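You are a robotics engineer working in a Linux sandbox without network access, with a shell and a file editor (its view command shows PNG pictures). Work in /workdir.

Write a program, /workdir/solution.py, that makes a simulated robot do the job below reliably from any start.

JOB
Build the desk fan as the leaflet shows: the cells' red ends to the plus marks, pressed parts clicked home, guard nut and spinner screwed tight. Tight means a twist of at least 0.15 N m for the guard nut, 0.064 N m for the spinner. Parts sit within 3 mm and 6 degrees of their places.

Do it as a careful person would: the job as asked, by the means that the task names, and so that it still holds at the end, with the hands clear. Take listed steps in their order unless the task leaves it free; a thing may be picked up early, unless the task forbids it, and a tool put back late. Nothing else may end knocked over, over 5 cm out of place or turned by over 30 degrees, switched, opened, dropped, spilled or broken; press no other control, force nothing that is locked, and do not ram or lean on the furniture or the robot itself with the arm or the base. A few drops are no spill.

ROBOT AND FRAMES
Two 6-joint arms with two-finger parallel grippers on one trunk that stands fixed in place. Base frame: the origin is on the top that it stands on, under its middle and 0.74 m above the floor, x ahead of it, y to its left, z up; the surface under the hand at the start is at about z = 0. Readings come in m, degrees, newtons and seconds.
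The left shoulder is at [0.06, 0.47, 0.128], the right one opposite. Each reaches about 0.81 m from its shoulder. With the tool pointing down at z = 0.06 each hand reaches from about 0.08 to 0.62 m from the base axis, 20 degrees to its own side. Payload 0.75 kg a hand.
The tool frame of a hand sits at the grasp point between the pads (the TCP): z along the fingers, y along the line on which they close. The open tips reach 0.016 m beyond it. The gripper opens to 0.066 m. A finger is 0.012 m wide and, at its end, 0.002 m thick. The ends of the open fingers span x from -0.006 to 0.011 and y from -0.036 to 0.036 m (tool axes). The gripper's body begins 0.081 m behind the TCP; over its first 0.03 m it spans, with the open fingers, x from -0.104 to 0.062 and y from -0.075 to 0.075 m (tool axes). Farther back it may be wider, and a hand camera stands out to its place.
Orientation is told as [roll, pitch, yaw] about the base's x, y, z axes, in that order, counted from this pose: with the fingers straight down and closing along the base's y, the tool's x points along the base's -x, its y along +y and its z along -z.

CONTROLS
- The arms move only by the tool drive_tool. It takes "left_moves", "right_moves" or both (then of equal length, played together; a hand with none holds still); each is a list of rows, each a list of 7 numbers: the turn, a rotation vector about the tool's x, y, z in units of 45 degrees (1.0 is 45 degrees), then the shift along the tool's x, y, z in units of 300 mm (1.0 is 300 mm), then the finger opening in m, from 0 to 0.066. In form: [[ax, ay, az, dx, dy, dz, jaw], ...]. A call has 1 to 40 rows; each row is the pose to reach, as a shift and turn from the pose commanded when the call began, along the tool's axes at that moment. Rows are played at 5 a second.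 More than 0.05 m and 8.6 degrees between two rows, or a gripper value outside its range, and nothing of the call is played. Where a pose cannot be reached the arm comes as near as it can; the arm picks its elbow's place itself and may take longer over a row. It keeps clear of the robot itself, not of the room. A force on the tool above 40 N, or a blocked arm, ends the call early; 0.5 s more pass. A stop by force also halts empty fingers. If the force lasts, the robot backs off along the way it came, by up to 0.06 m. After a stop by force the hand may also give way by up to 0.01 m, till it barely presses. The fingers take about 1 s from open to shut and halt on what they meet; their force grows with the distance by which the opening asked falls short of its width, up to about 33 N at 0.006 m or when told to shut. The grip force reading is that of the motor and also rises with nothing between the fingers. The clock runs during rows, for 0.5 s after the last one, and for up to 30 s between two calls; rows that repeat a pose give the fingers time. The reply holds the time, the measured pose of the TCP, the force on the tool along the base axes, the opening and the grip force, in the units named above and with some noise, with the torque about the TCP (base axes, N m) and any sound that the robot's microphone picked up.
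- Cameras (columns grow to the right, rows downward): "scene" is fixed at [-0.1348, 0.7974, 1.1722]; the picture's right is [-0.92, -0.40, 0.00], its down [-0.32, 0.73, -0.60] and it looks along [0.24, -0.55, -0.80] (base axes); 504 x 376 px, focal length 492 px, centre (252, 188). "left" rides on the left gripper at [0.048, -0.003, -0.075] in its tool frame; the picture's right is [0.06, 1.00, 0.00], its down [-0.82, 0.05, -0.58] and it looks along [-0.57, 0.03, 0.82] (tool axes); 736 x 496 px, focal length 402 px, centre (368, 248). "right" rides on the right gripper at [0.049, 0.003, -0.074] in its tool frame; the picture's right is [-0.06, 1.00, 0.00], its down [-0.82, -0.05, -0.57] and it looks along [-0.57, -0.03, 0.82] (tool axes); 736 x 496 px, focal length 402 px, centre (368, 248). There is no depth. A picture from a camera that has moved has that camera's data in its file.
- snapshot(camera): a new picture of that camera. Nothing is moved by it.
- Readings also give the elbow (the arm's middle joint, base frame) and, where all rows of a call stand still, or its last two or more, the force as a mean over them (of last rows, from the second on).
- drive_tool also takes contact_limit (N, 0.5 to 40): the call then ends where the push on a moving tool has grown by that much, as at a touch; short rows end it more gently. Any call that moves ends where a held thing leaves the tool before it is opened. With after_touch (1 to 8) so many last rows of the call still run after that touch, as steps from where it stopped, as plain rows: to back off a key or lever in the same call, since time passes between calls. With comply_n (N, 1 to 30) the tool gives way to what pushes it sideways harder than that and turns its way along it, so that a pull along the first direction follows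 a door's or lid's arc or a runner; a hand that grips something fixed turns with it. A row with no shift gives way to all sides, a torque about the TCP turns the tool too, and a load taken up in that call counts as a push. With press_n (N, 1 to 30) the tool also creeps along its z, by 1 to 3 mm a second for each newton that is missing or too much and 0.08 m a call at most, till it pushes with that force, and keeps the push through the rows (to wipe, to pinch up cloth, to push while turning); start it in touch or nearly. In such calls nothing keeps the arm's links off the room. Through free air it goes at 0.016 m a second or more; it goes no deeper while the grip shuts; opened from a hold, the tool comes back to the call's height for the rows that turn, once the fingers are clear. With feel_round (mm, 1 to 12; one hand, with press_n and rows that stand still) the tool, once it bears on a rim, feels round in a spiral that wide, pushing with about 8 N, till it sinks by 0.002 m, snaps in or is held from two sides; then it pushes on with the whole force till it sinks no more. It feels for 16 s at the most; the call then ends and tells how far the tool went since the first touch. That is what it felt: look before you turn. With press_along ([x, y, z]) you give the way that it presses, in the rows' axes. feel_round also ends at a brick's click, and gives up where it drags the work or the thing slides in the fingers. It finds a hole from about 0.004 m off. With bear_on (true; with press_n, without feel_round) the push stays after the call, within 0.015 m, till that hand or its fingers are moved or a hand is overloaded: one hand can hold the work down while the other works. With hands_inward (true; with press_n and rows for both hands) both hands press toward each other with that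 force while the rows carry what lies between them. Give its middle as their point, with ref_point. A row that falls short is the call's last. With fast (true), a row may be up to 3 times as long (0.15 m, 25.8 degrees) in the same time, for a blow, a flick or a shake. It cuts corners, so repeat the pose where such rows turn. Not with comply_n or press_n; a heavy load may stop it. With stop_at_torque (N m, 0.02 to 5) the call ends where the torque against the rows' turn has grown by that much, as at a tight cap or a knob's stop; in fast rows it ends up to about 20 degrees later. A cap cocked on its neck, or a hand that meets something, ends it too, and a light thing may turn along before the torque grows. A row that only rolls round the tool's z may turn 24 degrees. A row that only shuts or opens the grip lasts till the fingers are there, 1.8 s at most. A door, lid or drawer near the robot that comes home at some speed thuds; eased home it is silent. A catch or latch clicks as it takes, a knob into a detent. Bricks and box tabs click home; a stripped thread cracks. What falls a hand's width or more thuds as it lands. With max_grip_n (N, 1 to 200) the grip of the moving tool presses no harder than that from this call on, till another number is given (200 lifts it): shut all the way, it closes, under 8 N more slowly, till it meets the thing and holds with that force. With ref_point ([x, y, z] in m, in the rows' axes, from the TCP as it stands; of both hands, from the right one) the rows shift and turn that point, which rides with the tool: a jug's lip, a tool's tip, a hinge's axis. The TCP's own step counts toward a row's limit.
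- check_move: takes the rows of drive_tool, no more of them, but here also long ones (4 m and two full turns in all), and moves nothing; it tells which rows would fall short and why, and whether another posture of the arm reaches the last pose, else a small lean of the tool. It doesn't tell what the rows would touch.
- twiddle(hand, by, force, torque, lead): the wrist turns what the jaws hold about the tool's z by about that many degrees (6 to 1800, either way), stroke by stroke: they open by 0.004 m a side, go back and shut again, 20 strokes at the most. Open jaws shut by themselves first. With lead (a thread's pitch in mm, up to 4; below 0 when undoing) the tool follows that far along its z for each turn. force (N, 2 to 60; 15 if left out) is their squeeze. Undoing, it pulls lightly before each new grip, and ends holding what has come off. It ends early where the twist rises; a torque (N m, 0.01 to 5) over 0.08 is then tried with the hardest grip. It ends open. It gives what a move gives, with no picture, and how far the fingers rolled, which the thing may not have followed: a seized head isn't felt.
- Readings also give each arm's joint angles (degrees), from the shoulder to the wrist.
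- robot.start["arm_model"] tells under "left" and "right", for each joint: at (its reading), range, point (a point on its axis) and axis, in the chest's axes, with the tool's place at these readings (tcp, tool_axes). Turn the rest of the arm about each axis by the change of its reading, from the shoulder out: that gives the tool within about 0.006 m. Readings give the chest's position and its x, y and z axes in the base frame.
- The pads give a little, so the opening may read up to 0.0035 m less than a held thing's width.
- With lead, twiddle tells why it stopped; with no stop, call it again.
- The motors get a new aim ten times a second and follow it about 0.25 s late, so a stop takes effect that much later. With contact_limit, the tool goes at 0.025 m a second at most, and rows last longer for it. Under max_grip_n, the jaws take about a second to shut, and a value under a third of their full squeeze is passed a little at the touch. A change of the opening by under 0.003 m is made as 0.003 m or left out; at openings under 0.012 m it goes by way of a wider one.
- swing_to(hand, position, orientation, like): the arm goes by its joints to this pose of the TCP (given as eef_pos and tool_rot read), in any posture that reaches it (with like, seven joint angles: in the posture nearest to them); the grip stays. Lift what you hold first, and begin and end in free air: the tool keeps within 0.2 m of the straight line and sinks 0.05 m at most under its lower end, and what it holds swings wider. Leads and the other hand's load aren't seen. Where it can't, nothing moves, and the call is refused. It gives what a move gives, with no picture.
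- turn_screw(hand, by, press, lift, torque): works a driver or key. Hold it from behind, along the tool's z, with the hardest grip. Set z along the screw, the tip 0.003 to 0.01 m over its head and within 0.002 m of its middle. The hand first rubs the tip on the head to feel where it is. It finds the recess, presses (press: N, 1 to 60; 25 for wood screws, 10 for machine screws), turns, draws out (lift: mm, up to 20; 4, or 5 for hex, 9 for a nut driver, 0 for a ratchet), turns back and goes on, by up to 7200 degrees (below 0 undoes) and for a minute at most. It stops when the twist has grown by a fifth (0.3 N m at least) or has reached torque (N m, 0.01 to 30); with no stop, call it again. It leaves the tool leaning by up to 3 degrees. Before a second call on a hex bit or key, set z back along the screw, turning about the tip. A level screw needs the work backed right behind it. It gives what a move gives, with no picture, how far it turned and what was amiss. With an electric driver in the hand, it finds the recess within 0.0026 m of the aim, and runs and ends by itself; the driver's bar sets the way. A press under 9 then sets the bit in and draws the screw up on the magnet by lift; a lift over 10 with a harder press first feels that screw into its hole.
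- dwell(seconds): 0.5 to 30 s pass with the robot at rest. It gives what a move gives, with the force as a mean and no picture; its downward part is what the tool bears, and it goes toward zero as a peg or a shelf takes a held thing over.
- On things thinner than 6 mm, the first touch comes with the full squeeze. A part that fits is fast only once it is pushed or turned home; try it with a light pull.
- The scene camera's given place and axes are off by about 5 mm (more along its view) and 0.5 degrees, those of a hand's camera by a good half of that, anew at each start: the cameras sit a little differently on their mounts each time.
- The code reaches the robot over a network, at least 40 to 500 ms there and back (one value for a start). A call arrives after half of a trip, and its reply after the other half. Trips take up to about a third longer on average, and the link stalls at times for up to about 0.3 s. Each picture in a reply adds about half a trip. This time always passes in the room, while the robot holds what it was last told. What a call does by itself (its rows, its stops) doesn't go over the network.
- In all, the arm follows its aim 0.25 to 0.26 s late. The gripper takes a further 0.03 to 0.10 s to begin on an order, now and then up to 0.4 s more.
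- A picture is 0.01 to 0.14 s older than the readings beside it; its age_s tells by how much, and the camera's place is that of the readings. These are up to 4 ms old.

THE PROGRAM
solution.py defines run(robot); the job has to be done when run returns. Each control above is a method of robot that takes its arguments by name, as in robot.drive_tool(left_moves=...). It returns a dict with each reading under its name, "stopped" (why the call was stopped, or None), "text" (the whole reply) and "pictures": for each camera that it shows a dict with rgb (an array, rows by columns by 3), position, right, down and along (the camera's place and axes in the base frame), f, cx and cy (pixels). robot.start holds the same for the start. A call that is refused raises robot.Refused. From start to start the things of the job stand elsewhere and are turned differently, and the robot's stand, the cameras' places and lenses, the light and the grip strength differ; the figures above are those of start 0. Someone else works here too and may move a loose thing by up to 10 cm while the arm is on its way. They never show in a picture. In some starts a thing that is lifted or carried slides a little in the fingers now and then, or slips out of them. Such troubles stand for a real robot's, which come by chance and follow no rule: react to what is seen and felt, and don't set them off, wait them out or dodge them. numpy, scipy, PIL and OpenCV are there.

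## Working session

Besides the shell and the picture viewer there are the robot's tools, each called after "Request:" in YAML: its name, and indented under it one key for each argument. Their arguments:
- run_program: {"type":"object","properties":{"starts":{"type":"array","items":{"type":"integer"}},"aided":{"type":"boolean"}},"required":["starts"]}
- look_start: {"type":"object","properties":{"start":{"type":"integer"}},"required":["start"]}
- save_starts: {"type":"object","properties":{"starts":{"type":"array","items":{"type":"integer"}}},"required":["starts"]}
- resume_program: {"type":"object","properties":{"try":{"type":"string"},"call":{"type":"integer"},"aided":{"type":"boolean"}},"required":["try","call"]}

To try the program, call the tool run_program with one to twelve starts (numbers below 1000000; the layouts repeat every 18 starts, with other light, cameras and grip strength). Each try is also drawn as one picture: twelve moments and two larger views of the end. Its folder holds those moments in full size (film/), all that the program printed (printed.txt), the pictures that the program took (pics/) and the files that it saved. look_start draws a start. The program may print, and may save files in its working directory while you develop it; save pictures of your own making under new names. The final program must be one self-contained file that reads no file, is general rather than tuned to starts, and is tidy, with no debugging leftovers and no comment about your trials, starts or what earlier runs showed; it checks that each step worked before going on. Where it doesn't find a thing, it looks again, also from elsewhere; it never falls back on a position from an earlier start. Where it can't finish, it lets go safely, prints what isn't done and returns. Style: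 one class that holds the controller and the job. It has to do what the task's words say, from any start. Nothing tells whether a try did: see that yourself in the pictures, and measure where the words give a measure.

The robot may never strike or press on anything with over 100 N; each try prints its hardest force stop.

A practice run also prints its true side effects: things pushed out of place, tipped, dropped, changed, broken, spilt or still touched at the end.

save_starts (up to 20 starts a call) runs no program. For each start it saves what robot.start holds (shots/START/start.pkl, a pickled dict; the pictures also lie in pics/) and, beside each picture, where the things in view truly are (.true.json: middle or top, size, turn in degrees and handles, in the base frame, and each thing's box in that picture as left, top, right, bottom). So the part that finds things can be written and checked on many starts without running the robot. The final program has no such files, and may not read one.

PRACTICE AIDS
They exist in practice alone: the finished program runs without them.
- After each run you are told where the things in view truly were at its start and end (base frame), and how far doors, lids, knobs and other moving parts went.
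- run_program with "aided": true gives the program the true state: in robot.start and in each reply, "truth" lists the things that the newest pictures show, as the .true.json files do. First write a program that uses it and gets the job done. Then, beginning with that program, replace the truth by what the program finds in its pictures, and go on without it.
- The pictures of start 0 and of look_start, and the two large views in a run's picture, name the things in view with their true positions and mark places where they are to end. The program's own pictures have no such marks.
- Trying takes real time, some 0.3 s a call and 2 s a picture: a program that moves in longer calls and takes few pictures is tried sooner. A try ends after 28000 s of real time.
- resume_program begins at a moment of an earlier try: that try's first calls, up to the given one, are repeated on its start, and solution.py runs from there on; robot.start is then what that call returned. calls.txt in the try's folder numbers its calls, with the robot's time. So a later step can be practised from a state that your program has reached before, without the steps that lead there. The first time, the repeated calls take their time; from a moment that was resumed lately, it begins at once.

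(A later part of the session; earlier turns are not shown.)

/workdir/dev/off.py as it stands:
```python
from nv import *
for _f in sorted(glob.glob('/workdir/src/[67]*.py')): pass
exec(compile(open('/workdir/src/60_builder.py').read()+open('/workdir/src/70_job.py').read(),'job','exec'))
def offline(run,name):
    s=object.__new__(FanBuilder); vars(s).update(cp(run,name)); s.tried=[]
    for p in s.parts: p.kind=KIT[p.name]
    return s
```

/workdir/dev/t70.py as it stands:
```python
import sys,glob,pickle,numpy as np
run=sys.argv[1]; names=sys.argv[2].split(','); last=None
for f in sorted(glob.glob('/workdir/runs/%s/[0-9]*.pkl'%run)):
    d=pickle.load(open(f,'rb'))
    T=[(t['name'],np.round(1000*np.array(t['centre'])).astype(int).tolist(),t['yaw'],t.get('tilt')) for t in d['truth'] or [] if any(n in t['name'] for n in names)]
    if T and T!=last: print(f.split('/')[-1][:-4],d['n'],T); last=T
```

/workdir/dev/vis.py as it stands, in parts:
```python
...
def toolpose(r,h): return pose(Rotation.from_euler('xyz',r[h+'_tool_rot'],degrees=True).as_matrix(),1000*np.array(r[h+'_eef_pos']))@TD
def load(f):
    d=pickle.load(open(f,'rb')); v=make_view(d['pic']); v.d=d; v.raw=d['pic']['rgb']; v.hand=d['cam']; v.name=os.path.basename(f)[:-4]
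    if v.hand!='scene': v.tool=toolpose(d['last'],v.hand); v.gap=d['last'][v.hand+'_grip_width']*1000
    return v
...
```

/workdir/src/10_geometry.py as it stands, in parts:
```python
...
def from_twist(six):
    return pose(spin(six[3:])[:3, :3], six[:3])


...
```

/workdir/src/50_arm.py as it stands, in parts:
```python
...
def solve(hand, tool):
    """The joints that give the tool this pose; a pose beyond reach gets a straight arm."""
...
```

Request:
run_program:
  starts: [324,325,326,327,328,330,331,336,338]
  aided: true

```text
start 324: the program ran to its end; ended at 1900 s after 1071 calls; force stops 0; side effects: none; picture: runs/033_start324/film.png
truly, at the start (base frame, m): weighted foot middle [0.365, 0.078, 0.017], turned -88.0 degrees; back guard middle [0.401, 0.257, 0.022], turned -91.0 degrees; three-blade propeller middle [0.319, 0.436, 0.01], turned 154.0 degrees; front guard middle [0.393, -0.106, 0.021], turned -86.0 degrees; long cell middle [0.202, 0.291, 0.009], turned 166.0 degrees; long cell middle [0.135, 0.03, 0.009], turned 43.0 degrees; battery lid middle [0.15, 0.124, 0.009], turned 155.0 degrees; speed knob middle [0.216, 0.338, 0.007], turned 164.0 degrees; yoke middle [0.155, -0.051, 0.029], turned -52.0 degrees; motor pod middle [0.208, -0.362, 0.044], turned 18.0 degrees; guard nut middle [0.131, -0.199, 0.006], turned -144.0 degrees; spinner middle [0.121, -0.275, 0.008], turned 92.0 degrees; rim clip middle [0.246, -0.142, 0.007], turned 133.0 degrees; rim clip middle [0.465, 0.015, 0.007], turned 144.0 degrees; centre cap middle [0.42, -0.284, 0.005], turned 126.0 degrees; yoke rest middle [0.275, -0.065, 0.006], turned -90.0 degrees
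truly, at the end (base frame, m): weighted foot middle [0.27, 0.034, 0.017], turned 179.0 degrees; back guard middle [0.27, 0.001, 0.114], turned 180.0 degrees; three-blade propeller middle [0.27, -0.003, 0.119], turned 179.0 degrees; front guard middle [0.27, 0.001, 0.145], turned 180.0 degrees; battery lid middle [0.271, 0.064, 0.024], turned 179.0 degrees; speed knob middle [0.222, -0.019, 0.029], turned 123.0 degrees; yoke middle [0.27, 0.001, 0.05], turned -1.0 degrees; motor pod middle [0.27, 0.001, 0.092], turned -1.0 degrees; guard nut middle [0.27, 0.001, 0.101], turned 169.0 degrees; spinner middle [0.27, 0.001, 0.137], turned 33.0 degrees; rim clip middle [0.193, 0.002, 0.135], turned -68.0 degrees; rim clip middle [0.347, 0.001, 0.135], turned 177.0 degrees; centre cap middle [0.27, 0.001, 0.165], turned 165.0 degrees; scent pad middle [0.31, 0.58, 0.005], turned -90.0 degrees; scent cap middle [0.365, 0.615, 0.007], turned -90.0 degrees; speed wheel middle [0.31, 0.65, 0.006], turned -90.0 degrees
Trouble with fitting the front guard: the front guard does not go in.
The fan is built.

start 325: the program ran to its end; ended at 1792 s after 1074 calls; force stops 0; side effects: none; picture: runs/033_start325/film.png
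truly, at the start (base frame, m): weighted foot middle [0.365, 0.081, 0.017], turned -87.0 degrees; back guard middle [0.415, 0.255, 0.022], turned -90.0 degrees; three-blade propeller middle [0.492, 0.447, 0.01], turned -124.0 degrees; front guard middle [0.415, -0.115, 0.021], turned -90.0 degrees; long cell middle [0.21, -0.132, 0.009], turned 143.0 degrees; long cell middle [0.268, 0.359, 0.009], turned 100.0 degrees; battery lid middle [0.208, 0.068, 0.009], turned -46.0 degrees; speed knob middle [0.172, 0.219, 0.007], turned 117.0 degrees; yoke middle [0.515, -0.281, 0.029], turned 164.0 degrees; motor pod middle [0.294, -0.214, 0.044], turned 99.0 degrees; guard nut middle [0.489, -0.388, 0.006], turned -138.0 degrees; spinner middle [0.393, -0.243, 0.008], turned -105.0 degrees; rim clip middle [0.214, -0.308, 0.007], turned -2.0 degrees; rim clip middle [0.435, -0.264, 0.007], turned -15.0 degrees; centre cap middle [0.158, -0.205, 0.005], turned -63.0 degrees; long cell rest middle [0.275, 0.205, 0.004], turned -90.0 degrees
truly, at the end (base frame, m): weighted foot middle [0.248, 0.031, 0.017], turned 177.0 degrees; back guard middle [0.247, -0.002, 0.114], turned 177.0 degrees; three-blade propeller middle [0.243, 0.001, 0.119], turned 58.0 degrees; front guard middle [0.247, -0.002, 0.145], turned 177.0 degrees; battery lid middle [0.25, 0.061, 0.024], turned -3.0 degrees; speed knob middle [0.198, -0.02, 0.029], turned 94.0 degrees; yoke middle [0.247, -0.002, 0.05], turned 177.0 degrees; motor pod middle [0.247, -0.002, 0.092], turned -3.0 degrees; guard nut middle [0.247, -0.002, 0.101], turned -126.0 degrees; spinner middle [0.247, -0.002, 0.137], turned -67.0 degrees; rim clip middle [0.17, 0.003, 0.135], turned -43.0 degrees; rim clip middle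 [0.323, -0.006, 0.135], turned 141.0 degrees; centre cap middle [0.247, -0.002, 0.165], turned -49.0 degrees; scent pad middle [0.31, 0.58, 0.005], turned -90.0 degrees; scent cap middle [0.365, 0.615, 0.007], turned -90.0 degrees; speed wheel middle [0.31, 0.65, 0.006], turned -90.0 degrees
Trouble with fitting the cell: the cell sits askew.
The fan is built.

start 326: the program ran to its end; ended at 2052 s after 1042 calls; force stops 0; side effects: none; picture: runs/033_start326/film.png
truly, at the start (base frame, m): weighted foot middle [0.243, 0.025, 0.017], turned 66.0 degrees; back guard middle [0.415, 0.205, 0.022], turned -90.0 degrees; three-blade propeller middle [0.542, 0.433, 0.01], turned 104.0 degrees; front guard middle [0.399, -0.169, 0.021], turned -87.0 degrees; long cell middle [0.21, 0.385, 0.009], turned 10.0 degrees; long cell middle [0.341, 0.364, 0.009], turned 178.0 degrees; battery lid middle [0.125, 0.17, 0.009], turned 4.0 degrees; speed knob middle [0.444, 0.352, 0.007], turned -139.0 degrees; yoke middle [0.426, 0.071, 0.029], turned 157.0 degrees; motor pod middle [0.338, -0.326, 0.044], turned 0.0 degrees; guard nut middle [0.392, -0.402, 0.006], turned 171.0 degrees; spinner middle [0.529, -0.3, 0.008], turned 127.0 degrees; rim clip middle [0.269, -0.21, 0.007], turned -166.0 degrees; rim clip middle [0.2, -0.215, 0.007], turned -107.0 degrees; centre cap middle [0.524, -0.403, 0.005], turned 89.0 degrees; long cell rest middle [0.275, 0.155, 0.004], turned -90.0 degrees
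truly, at the end (base frame, m): weighted foot middle [0.24, 0.034, 0.017], turned 179.0 degrees; back guard middle [0.239, 0.001, 0.114], turned 180.0 degrees; three-blade propeller middle [0.243, 0.003, 0.119], turned -61.0 degrees; front guard middle [0.239, 0.001, 0.145], turned 180.0 degrees; battery lid middle [0.24, 0.064, 0.024], turned -1.0 degrees; speed knob middle [0.191, -0.02, 0.029], turned 160.0 degrees; yoke middle [0.239, 0.001, 0.05], turned 179.0 degrees; motor pod middle [0.239, 0.001, 0.092], turned -1.0 degrees; guard nut middle [0.239, 0.001, 0.101], turned -172.0 degrees; spinner middle [0.239, 0.001, 0.137], turned 124.0 degrees; rim clip middle [0.316, 0.001, 0.135], turned -45.0 degrees; rim clip middle [0.162, 0.001, 0.135], turned -166.0 degrees; centre cap middle [0.239, 0.001, 0.165], turned 170.0 degrees; scent pad middle [0.31, 0.53, 0.005], turned -90.0 degrees; scent cap middle [0.365, 0.565, 0.007], turned -90.0 degrees; back grille middle [0.445, 0.58, 0.015], turned -90.0 degrees
Trouble with fitting the pod: the pod does not go in.
The fan is built.

start 327: the program ran to its end; ended at 2096 s after 1033 calls; force stops 0; side effects: none; picture: runs/033_start327/film.png
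truly, at the start (base frame, m): weighted foot middle [0.242, 0.069, 0.017], turned 125.0 degrees; back guard middle [0.412, 0.263, 0.022], turned -89.0 degrees; three-blade propeller middle [0.436, 0.449, 0.01], turned 33.0 degrees; front guard middle [0.402, -0.126, 0.021], turned -90.0 degrees; long cell middle [0.065, 0.123, 0.009], turned 89.0 degrees; long cell middle [0.175, 0.224, 0.009], turned -67.0 degrees; battery lid middle [0.078, 0.275, 0.009], turned -35.0 degrees; speed knob middle [0.217, 0.358, 0.007], turned -47.0 degrees; yoke middle [0.229, -0.326, 0.029], turned -77.0 degrees; motor pod middle [0.44, 0.107, 0.044], turned -73.0 degrees; guard nut middle [0.069, -0.15, 0.006], turned -21.0 degrees; spinner middle [0.169, -0.052, 0.008], turned 101.0 degrees; rim clip middle [0.399, -0.268, 0.007], turned -111.0 degrees; centre cap middle [0.259, -0.171, 0.005], turned 85.0 degrees; long cell rest middle [0.284, 0.211, 0.004], turned -85.0 degrees; yoke rest middle [0.275, -0.065, 0.006], turned -90.0 degrees
truly, at the end (base frame, m): weighted foot middle [0.236, 0.033, 0.017], turned 176.0 degrees; back guard middle [0.234, 0.0, 0.114], turned 176.0 degrees; three-blade propeller middle [0.234, -0.004, 0.119], turned 176.0 degrees; front guard middle [0.234, 0.0, 0.145], turned -4.0 degrees; battery lid middle [0.238, 0.063, 0.024], turned -4.0 degrees; speed knob middle [0.185, -0.018, 0.029], turned -91.0 degrees; yoke middle [0.234, 0.0, 0.05], turned 176.0 degrees; motor pod middle [0.234, 0.0, 0.092], turned -4.0 degrees; guard nut middle [0.234, 0.0, 0.101], turned -49.0 degrees; spinner middle [0.234, 0.0, 0.137], turned 177.0 degrees; rim clip middle [0.157, 0.005, 0.135], turned 39.0 degrees; rim clip middle [0.311, -0.005, 0.135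], turned -135.0 degrees; centre cap middle [0.234, 0.0, 0.165], turned 102.0 degrees; scent pad middle [0.31, 0.58, 0.005], turned -90.0 degrees; scent cap middle [0.365, 0.615, 0.007], turned -90.0 degrees; speed wheel middle [0.31, 0.65, 0.006], turned -90.0 degrees
The fan is built.

start 328: the program ran to its end; ended at 1913 s after 1009 calls; force stops 0; side effects: none; picture: runs/033_start328/film.png
truly, at the start (base frame, m): weighted foot middle [0.329, 0.073, 0.017], turned 83.0 degrees; back guard middle [0.415, 0.255, 0.022], turned -90.0 degrees; three-blade propeller middle [0.315, 0.471, 0.01], turned -84.0 degrees; front guard middle [0.382, -0.102, 0.021], turned -86.0 degrees; long cell middle [0.104, 0.201, 0.009], turned 167.0 degrees; long cell middle [0.2, 0.138, 0.009], turned -23.0 degrees; battery lid middle [0.106, 0.285, 0.009], turned -97.0 degrees; speed knob middle [0.442, 0.139, 0.007], turned 112.0 degrees; yoke middle [0.389, -0.25, 0.029], turned -173.0 degrees; motor pod middle [0.298, -0.269, 0.044], turned -111.0 degrees; guard nut middle [0.216, -0.155, 0.006], turned -6.0 degrees; spinner middle [0.384, -0.319, 0.008], turned -83.0 degrees; rim clip middle [0.331, -0.339, 0.007], turned -152.0 degrees; rim clip middle [0.485, -0.206, 0.007], turned -155.0 degrees; centre cap middle [0.547, -0.205, 0.005], turned -38.0 degrees; long cell rest middle [0.275, 0.205, 0.004], turned -90.0 degrees
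truly, at the end (base frame, m): weighted foot middle [0.244, 0.032, 0.017], turned 177.0 degrees; back guard middle [0.242, -0.001, 0.114], turned 177.0 degrees; three-blade propeller middle [0.239, 0.001, 0.119], turned 59.0 degrees; front guard middle [0.242, -0.002, 0.145], turned -3.0 degrees; battery lid middle [0.245, 0.062, 0.024], turned -3.0 degrees; speed knob middle [0.194, -0.02, 0.029], turned 71.0 degrees; yoke middle [0.243, -0.001, 0.05], turned 177.0 degrees; motor pod middle [0.243, -0.001, 0.092], turned 177.0 degrees; guard nut middle [0.243, -0.001, 0.101], turned 7.0 degrees; spinner middle [0.243, -0.001, 0.137], turned -92.0 degrees; rim clip middle [0.165, 0.003, 0.135], turned -174.0 degrees; rim clip middle [0.319, -0.006, 0.135], turned 157.0 degrees; centre cap middle [0.242, -0.002, 0.165], turned 19.0 degrees; long cell rest middle [0.275, 0.205, 0.004], turned -90.0 degrees; back grille middle [0.445, 0.63, 0.015], turned -90.0 degrees; short cell middle [0.32, 0.725, 0.013], turned -90.0 degrees
The fan is built.

start 330: the program ran to its end; ended at 1946 s after 1181 calls; force stops 0; side effects: none; picture: runs/033_start330/film.png
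truly, at the start (base frame, m): weighted foot middle [0.307, 0.025, 0.017], turned -97.0 degrees; back guard middle [0.365, 0.205, 0.022], turned -90.0 degrees; three-blade propeller middle [0.369, 0.409, 0.01], turned -82.0 degrees; front guard middle [0.349, -0.196, 0.021], turned -97.0 degrees; long cell middle [0.253, 0.343, 0.009], turned 60.0 degrees; long cell middle [0.102, 0.059, 0.009], turned 114.0 degrees; battery lid middle [0.061, 0.284, 0.009], turned -112.0 degrees; speed knob middle [0.205, 0.223, 0.007], turned 13.0 degrees; yoke middle [0.153, -0.032, 0.029], turned -178.0 degrees; motor pod middle [0.071, -0.271, 0.044], turned -42.0 degrees; spinner middle [0.441, -0.429, 0.008], turned 143.0 degrees; rim clip middle [0.052, -0.149, 0.007], turned -124.0 degrees; centre cap middle [0.138, -0.119, 0.005], turned 57.0 degrees; desk fan leaflet middle [0.539, 0.02, 0.133], turned -90.0 degrees; long cell rest middle [0.225, 0.155, 0.004], turned -90.0 degrees; yoke rest middle [0.225, -0.115, 0.006], turned -90.0 degrees
truly, at the end (base frame, m): weighted foot middle [0.271, 0.035, 0.017], turned 179.0 degrees; back guard middle [0.27, 0.002, 0.114], turned 180.0 degrees; three-blade propeller middle [0.274, 0.003, 0.119], turned -61.0 degrees; front guard middle [0.27, 0.001, 0.145], turned 180.0 degrees; battery lid middle [0.272, 0.065, 0.024], turned -1.0 degrees; speed knob middle [0.222, -0.018, 0.029], turned -7.0 degrees; yoke middle [0.271, 0.002, 0.05], turned 179.0 degrees; motor pod middle [0.271, 0.002, 0.092], turned 179.0 degrees; guard nut middle [0.271, 0.002, 0.101], turned 164.0 degrees; spinner middle [0.271, 0.002, 0.137], turned 131.0 degrees; rim clip middle [0.194, 0.002, 0.135], turned -23.0 degrees; rim clip middle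 [0.347, 0.001, 0.135], turned 85.0 degrees; centre cap middle [0.27, 0.001, 0.165], turned 148.0 degrees; scent cap middle [0.315, 0.565, 0.007], turned -90.0 degrees; back grille middle [0.395, 0.58, 0.015], turned -90.0 degrees; short cell middle [0.27, 0.675, 0.013], turned -90.0 degrees
Trouble with fitting the second cell: the fingers have not got hold of the cell.
Trouble with fitting the second cell: the cell is not where it was.
Trouble with fitting the second cell: the cell is not where it was.
Trouble with fitting the front guard: the front guard does not go in.
The fan is built.

start 331: the program ran to its end; ended at 2178 s after 1173 calls; force stops 0; side effects: none; picture: runs/033_start331/film.png
truly, at the start (base frame, m): weighted foot middle [0.338, 0.08, 0.017], turned 80.0 degrees; back guard middle [0.415, 0.255, 0.022], turned -90.0 degrees; three-blade propeller middle [0.345, 0.481, 0.01], turned 77.0 degrees; front guard middle [0.398, -0.116, 0.021], turned -98.0 degrees; long cell middle [0.255, 0.205, 0.013], turned -90.0 degrees; long cell middle [0.147, 0.071, 0.009], turned -97.0 degrees; battery lid middle [0.242, 0.289, 0.009], turned -171.0 degrees; speed knob middle [0.216, 0.12, 0.007], turned -179.0 degrees; yoke middle [0.287, -0.285, 0.029], turned 104.0 degrees; motor pod middle [0.203, -0.303, 0.044], turned -82.0 degrees; guard nut middle [0.359, -0.307, 0.006], turned 106.0 degrees; spinner middle [0.556, -0.281, 0.008], turned 78.0 degrees; rim clip middle [0.239, -0.429, 0.007], turned 38.0 degrees; rim clip middle [0.336, -0.248, 0.007], turned 42.0 degrees; centre cap middle [0.211, 0.013, 0.005], turned -84.0 degrees; long cell rest middle [0.275, 0.205, 0.004], turned -90.0 degrees
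truly, at the end (base frame, m): weighted foot middle [0.248, 0.036, 0.017], turned 179.0 degrees; back guard middle [0.248, 0.003, 0.114], turned 179.0 degrees; three-blade propeller middle [0.244, 0.005, 0.119], turned 63.0 degrees; front guard middle [0.248, 0.002, 0.145], turned 179.0 degrees; battery lid middle [0.248, 0.066, 0.024], turned 179.0 degrees; speed knob middle [0.2, -0.018, 0.029], turned 160.0 degrees; yoke middle [0.248, 0.003, 0.05], turned -1.0 degrees; motor pod middle [0.248, 0.003, 0.092], turned 179.0 degrees; guard nut middle [0.248, 0.003, 0.101], turned 107.0 degrees; spinner middle [0.248, 0.003, 0.137], turned 111.0 degrees; rim clip middle [0.325, 0.002, 0.135], turned -162.0 degrees; rim clip middle [0.171, 0.004, 0.135], turned -177.0 degrees; centre cap middle [0.248, 0.002, 0.165], turned 158.0 degrees; scent cap middle [0.365, 0.615, 0.007], turned -90.0 degrees; back grille middle [0.445, 0.63, 0.015], turned -90.0 degrees; short cell middle [0.32, 0.725, 0.013], turned -90.0 degrees
Trouble with fitting the second cell: the cell does not go in.
Trouble with fitting the pod: the pod does not go in.
The fan is built.

start 336: the program ran to its end; ended at 1713 s after 984 calls; force stops 0; side effects: none; picture: runs/033_start336/film.png
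truly, at the start (base frame, m): weighted foot middle [0.391, 0.068, 0.017], turned -88.0 degrees; back guard middle [0.415, 0.255, 0.022], turned -90.0 degrees; three-blade propeller middle [0.513, 0.429, 0.01], turned 55.0 degrees; front guard middle [0.515, -0.271, 0.021], turned -166.0 degrees; long cell middle [0.28, 0.453, 0.009], turned -4.0 degrees; long cell middle [0.197, 0.116, 0.009], turned 134.0 degrees; battery lid middle [0.285, 0.337, 0.009], turned 92.0 degrees; speed knob middle [0.131, 0.321, 0.007], turned -61.0 degrees; yoke middle [0.197, -0.063, 0.029], turned 173.0 degrees; motor pod middle [0.217, 0.026, 0.044], turned 177.0 degrees; guard nut middle [0.316, -0.407, 0.006], turned 94.0 degrees; spinner middle [0.37, -0.261, 0.008], turned -124.0 degrees; rim clip middle [0.199, -0.325, 0.007], turned -39.0 degrees; rim clip middle [0.308, -0.168, 0.007], turned 156.0 degrees; centre cap middle [0.361, -0.155, 0.005], turned -56.0 degrees; long cell rest middle [0.275, 0.205, 0.004], turned -90.0 degrees
truly, at the end (base frame, m): weighted foot middle [0.24, 0.039, 0.017], turned 179.0 degrees; back guard middle [0.239, 0.006, 0.114], turned 180.0 degrees; three-blade propeller middle [0.235, 0.008, 0.119], turned 60.0 degrees; front guard middle [0.239, 0.006, 0.145], turned 0.0 degrees; battery lid middle [0.24, 0.069, 0.024], turned 179.0 degrees; speed knob middle [0.191, -0.015, 0.029], turned -83.0 degrees; yoke middle [0.239, 0.006, 0.05], turned 179.0 degrees; motor pod middle [0.239, 0.006, 0.092], turned 179.0 degrees; guard nut middle [0.239, 0.006, 0.101], turned 124.0 degrees; spinner middle [0.239, 0.006, 0.137], turned -145.0 degrees; rim clip middle [0.316, 0.005, 0.135], turned -78.0 degrees; rim clip middle [0.162, 0.006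, 0.135], turned 96.0 degrees; centre cap middle [0.239, 0.006, 0.165], turned -16.0 degrees; long cell rest middle [0.275, 0.205, 0.004], turned -90.0 degrees; yoke rest middle [0.275, -0.065, 0.006], turned -90.0 degrees
The fan is built.

start 338: the program ran to its end; ended at 1924 s after 1084 calls; force stops 0; side effects: none; picture: runs/033_start338/film.png
truly, at the start (base frame, m): weighted foot middle [0.274, 0.082, 0.017], turned -83.0 degrees; back guard middle [0.315, 0.255, 0.022], turned -90.0 degrees; three-blade propeller middle [0.378, 0.482, 0.01], turned 99.0 degrees; front guard middle [0.315, -0.115, 0.021], turned -90.0 degrees; long cell middle [0.203, 0.215, 0.013], turned -77.0 degrees; long cell middle [0.196, -0.14, 0.009], turned 27.0 degrees; battery lid middle [0.248, 0.437, 0.009], turned 82.0 degrees; speed knob middle [0.081, 0.273, 0.007], turned -122.0 degrees; yoke middle [0.074, 0.134, 0.029], turned -172.0 degrees; motor pod middle [0.085, -0.119, 0.044], turned -54.0 degrees; guard nut middle [0.186, -0.22, 0.006], turned -116.0 degrees; spinner middle [0.167, 0.024, 0.008], turned 27.0 degrees; centre cap middle [0.303, -0.305, 0.005], turned 126.0 degrees; desk fan leaflet middle [0.49, 0.074, 0.133], turned -90.0 degrees; yoke rest middle [0.175, -0.065, 0.006], turned -90.0 degrees; long cell rest middle [0.181, 0.24, 0.004], turned -123.0 degrees
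truly, at the end (base frame, m): weighted foot middle [0.224, 0.043, 0.017], turned 178.0 degrees; back guard middle [0.223, 0.01, 0.114], turned 178.0 degrees; three-blade propeller middle [0.219, 0.012, 0.119], turned 59.0 degrees; front guard middle [0.223, 0.01, 0.145], turned 178.0 degrees; battery lid middle [0.225, 0.073, 0.024], turned 178.0 degrees; speed knob middle [0.174, -0.01, 0.029], turned -122.0 degrees; yoke middle [0.223, 0.01, 0.05], turned -2.0 degrees; motor pod middle [0.223, 0.01, 0.092], turned -2.0 degrees; guard nut middle [0.223, 0.01, 0.101], turned -144.0 degrees; spinner middle [0.223, 0.01, 0.137], turned 12.0 degrees; rim clip middle [0.3, 0.008, 0.135], turned 68.0 degrees; rim clip middle [0.146, 0.012, 0.135], turned -113.0 degrees; centre cap middle [0.223, 0.01, 0.165], turned 169.0 degrees; scent pad middle [0.21, 0.58, 0.005], turned -90.0 degrees; scent cap middle [0.265, 0.615, 0.007], turned -90.0 degrees; back grille middle [0.345, 0.63, 0.015], turned -90.0 degrees
Trouble with fitting the second clip: the clip does not go in.
Trouble with fitting the second clip: the clip does not go in.
The fan is built.
```

```bash
cd /workdir; f(){ grep -m1 -B$3 "$2" runs/033_start$1/dev.txt | sed -E 's/ t[0-9]+ r[0-9]+//; s/ +/ /g; s/ F \[[^]]*\]//' | cut -c1-175; }; f 324 "guard does not" 9; f 330 "guard does not" 9; cd dev; for s in 324 330; do python t70.py 033_start$s "front guard" | grep frontguard | head -6 | cut -c22-90; done
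```

```text
[843 p109] sight front guard 0.89 0.89 500 [ 0. -0.1 -0. ]
[850 p110] held 0.85 500 [ 0.1 -0.2 1.4 0. -0.1 -0.1] gap 36.5
[852 p111] fan foot 0.79/33 lid 0.90/21 knob 0.61/64 back 0.90/267 prope 0.61/71 spinn 0.74/157 [-0. -0.2 0.3 0. ]
[854 p112] held 0.86 500 [ 0. -0. 0. -0. -0. 0.] gap 36.5
[854 p112] fan foot 0.75/16 lid 0.47/159 back 0.81/350 prope 0.36/25 spinn 0.76/21 [ 0.2 -0. -0.1 0.3]
[859 p113] held 0.87 500 [-0. 0. -0. -0. -0. -0.] gap 36.5
[859 p113] fan lid 0.43/143 back 0.83/350 prope 0.35/26 [-0.1 0.2 -0.1 -0. ]
[871 p113] push r 3 [-1.2 -2.4 20.5] 18.1(2.7) t(1.6) 19.6(0.7) t(1.7) 22.2(0.8) t(0.9)
[872 p113] push r 3 [-1. -2.1 19.9] 
 SETBACK the front guard does not go in
[925 p122] sight front guard 0.90 0.91 500 [-0.1 0.4 0. ]
[938 p123] held 0.86 500 [-0.2 -0.3 -0.7 0.4 0.1 0. ] gap 36.4
[940 p124] fan foot 0.95/38 lid 0.88/24 knob 0.87/69 back 0.92/270 prope 0.39/74 spinn 0.81/145 [ 1.1 0.9 -0.8 0.2]
[942 p125] held 0.84 500 [-0. 0. 0. 0. 0. -0.] gap 36.4
[942 p125] fan back 0.82/350 prope 0.38/45 spinn 0.62/21 [-0.8 -0.6 0.9 0.4]
[951 p126] held 0.85 500 [-0. -0. -0. -0. 0. -0.] gap 36.4
[951 p126] fan lid 0.71/17 back 0.86/350 prope 0.42/38 spinn 0.67/18 [ 0.2 -0.2 -0. 0.3]
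[966 p126] push r 3 [-0.1 -0.9 9.1] 11.9(0.5) 11.4(1.4) t(1.1) 11.1(1.6) t(1.2) 10.5(0.5) 13.9(0.8) t(1.1) 15.3(0.8) t(0.9) 10.7(0.6)
[967 p126] push r 3 [-0.1 -1.2 8.4] 
 SETBACK the front guard does not go in
 [('front guard', [392, -108, 51], -86.0, 1)]
 [('front guard', [244, -68, 206], 180.0, 1)]
 [('front guard', [272, 1, 175], 179.0, 1)]
 [('front guard', [270, 1, 169], 180.0, 0)]
 [('front guard', [364, -155, 50], -86.0, 1)]
 [('front guard', [363, -155, 21], -86.0, 0)]
 [('front guard', [349, -196, 57], -97.0, 0)]
 [('front guard', [249, -68, 200], 180.0, 1)]
 [('front guard', [270, 4, 173], 179.0, 0)]
 [('front guard', [271, 2, 165], 179.0, 0)]
 [('front guard', [320, -208, 43], -97.0, 0)]
 [('front guard', [321, -204, 21], -97.0, 0)]
```

```bash
cd /workdir/dev; cat > t80.py <<'EOF'
from off import *
# joints commanded (last two distinct rows) versus reached: t80.py run hand a b
log=pickle.load(open(f'/workdir/runs/{sys.argv[1]}/log.pkl','rb')); h=sys.argv[2]; a,b=int(sys.argv[3]),int(sys.argv[4])
looks=[pickle.load(open(f,'rb')) for f in sorted(glob.glob(f'/workdir/runs/{sys.argv[1]}/[0-9]*_{h[0]}_*.pkl'))]
d=[x for x in looks if x['n']<=a][-1]; aim=d['arm']['aim']; q0=d['joints']; print('sag',d['arm']['sag'].round(2),'q',q0.round(0))
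np.set_printoptions(precision=2,suppress=True,linewidth=200)
for n,name,kw,r in log:
    if d['n']<n<=b and h+'_moves' in kw and name=='drive_tool':
        rows=np.array(kw[h+'_moves']); A=[aim@from_twist(np.r_[x[3:6]*300,x[:3]*45]) for x in rows]; aim=A[-1]
        t=toolpose(r,h); q=solve(h,t); lead=solve(h,A[-2]); end=solve(h,aim); I=[1,2,4]
        if n>=a: print(n,len(rows),'lead',(lead-q0)[I],'end',(end-q0)[I],'moved',(q-q0)[I],'z %.1f'%t[2,3])
        q0=q
EOF
python t80.py 033_start324 right 859 872
```

```text
sag [-0.02 -1.42 -0.52 -0.01  0.   -0.04] q [65. 34. 45.  2. 98. 64.]
860 3 lead [-3.05  1.9  -1.91] end [-2.    1.51 -1.91] moved [-0.15  2.26 -2.18] z 187.2
861 3 lead [-3.12 -0.67  0.91] end [-2.07 -0.67  0.91] moved [-0.12  0.06  0.5 ] z 187.9
862 3 lead [-3.2  -0.7  -0.24] end [-2.15 -0.7  -0.24] moved [-0.25  0.01 -0.4 ] z 190.1
863 3 lead [-1.88 -0.71  0.72] end [-1.88 -0.71  0.72] moved [-0.03 -0.01  0.04] z 190.4
864 3 lead [-1.86 -0.7   0.75] end [-1.86 -0.7   0.75] moved [-0.05  0.09 -0.04] z 190.4
865 3 lead [-0.33 -0.75  0.85] end [-1.38 -0.75  0.85] moved [-0.04 -0.18  0.72] z 191.7
866 3 lead [-1.83 -0.75 -0.14] end [-1.83 -0.75 -0.14] moved [ 0.08 -0.28  0.11] z 192.4
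867 3 lead [-0.22 -0.75 -0.09] end [-1.27 -0.75 -0.09] moved [ 0.03 -0.21 -0.17] z 193.3
868 3 lead [-1.83 -0.75  0.48] end [-1.83 -0.75  0.48] moved [-0.09 -0.38  0.65] z 196.0
869 3 lead [-0.11 -0.75 -0.07] end [-1.16 -0.75 -0.07] moved [-0.02  0.07 -0.35] z 195.9
870 3 lead [-1.83 -0.75  0.48] end [-1.83 -0.75  0.48] moved [ 0.03 -0.13  0.24] z 196.3
871 5 lead [-0.45 -0.14  0.31] end [-0.45 -0.14  0.31] moved [0.   0.41 0.12] z 194.1
872 5 lead [-0.45 -0.14 -0.14] end [-0.45 -0.14 -0.14] moved [-0.05  0.2  -0.24] z 193.5
```

```bash
cd /workdir; wc -l src/*.py; ls runs | tail -12
```

```text
   117 src/10_geometry.py
   144 src/20_solids.py
   229 src/30_parts.py
   231 src/40_vision.py
   207 src/45_search.py
   203 src/50_arm.py
   524 src/60_builder.py
   518 src/70_job.py
     2 src/80_run.py
  2175 total
032_start304
032_start311
032_start314
033_start324
033_start325
033_start326
033_start327
033_start328
033_start330
033_start331
033_start336
033_start338
```

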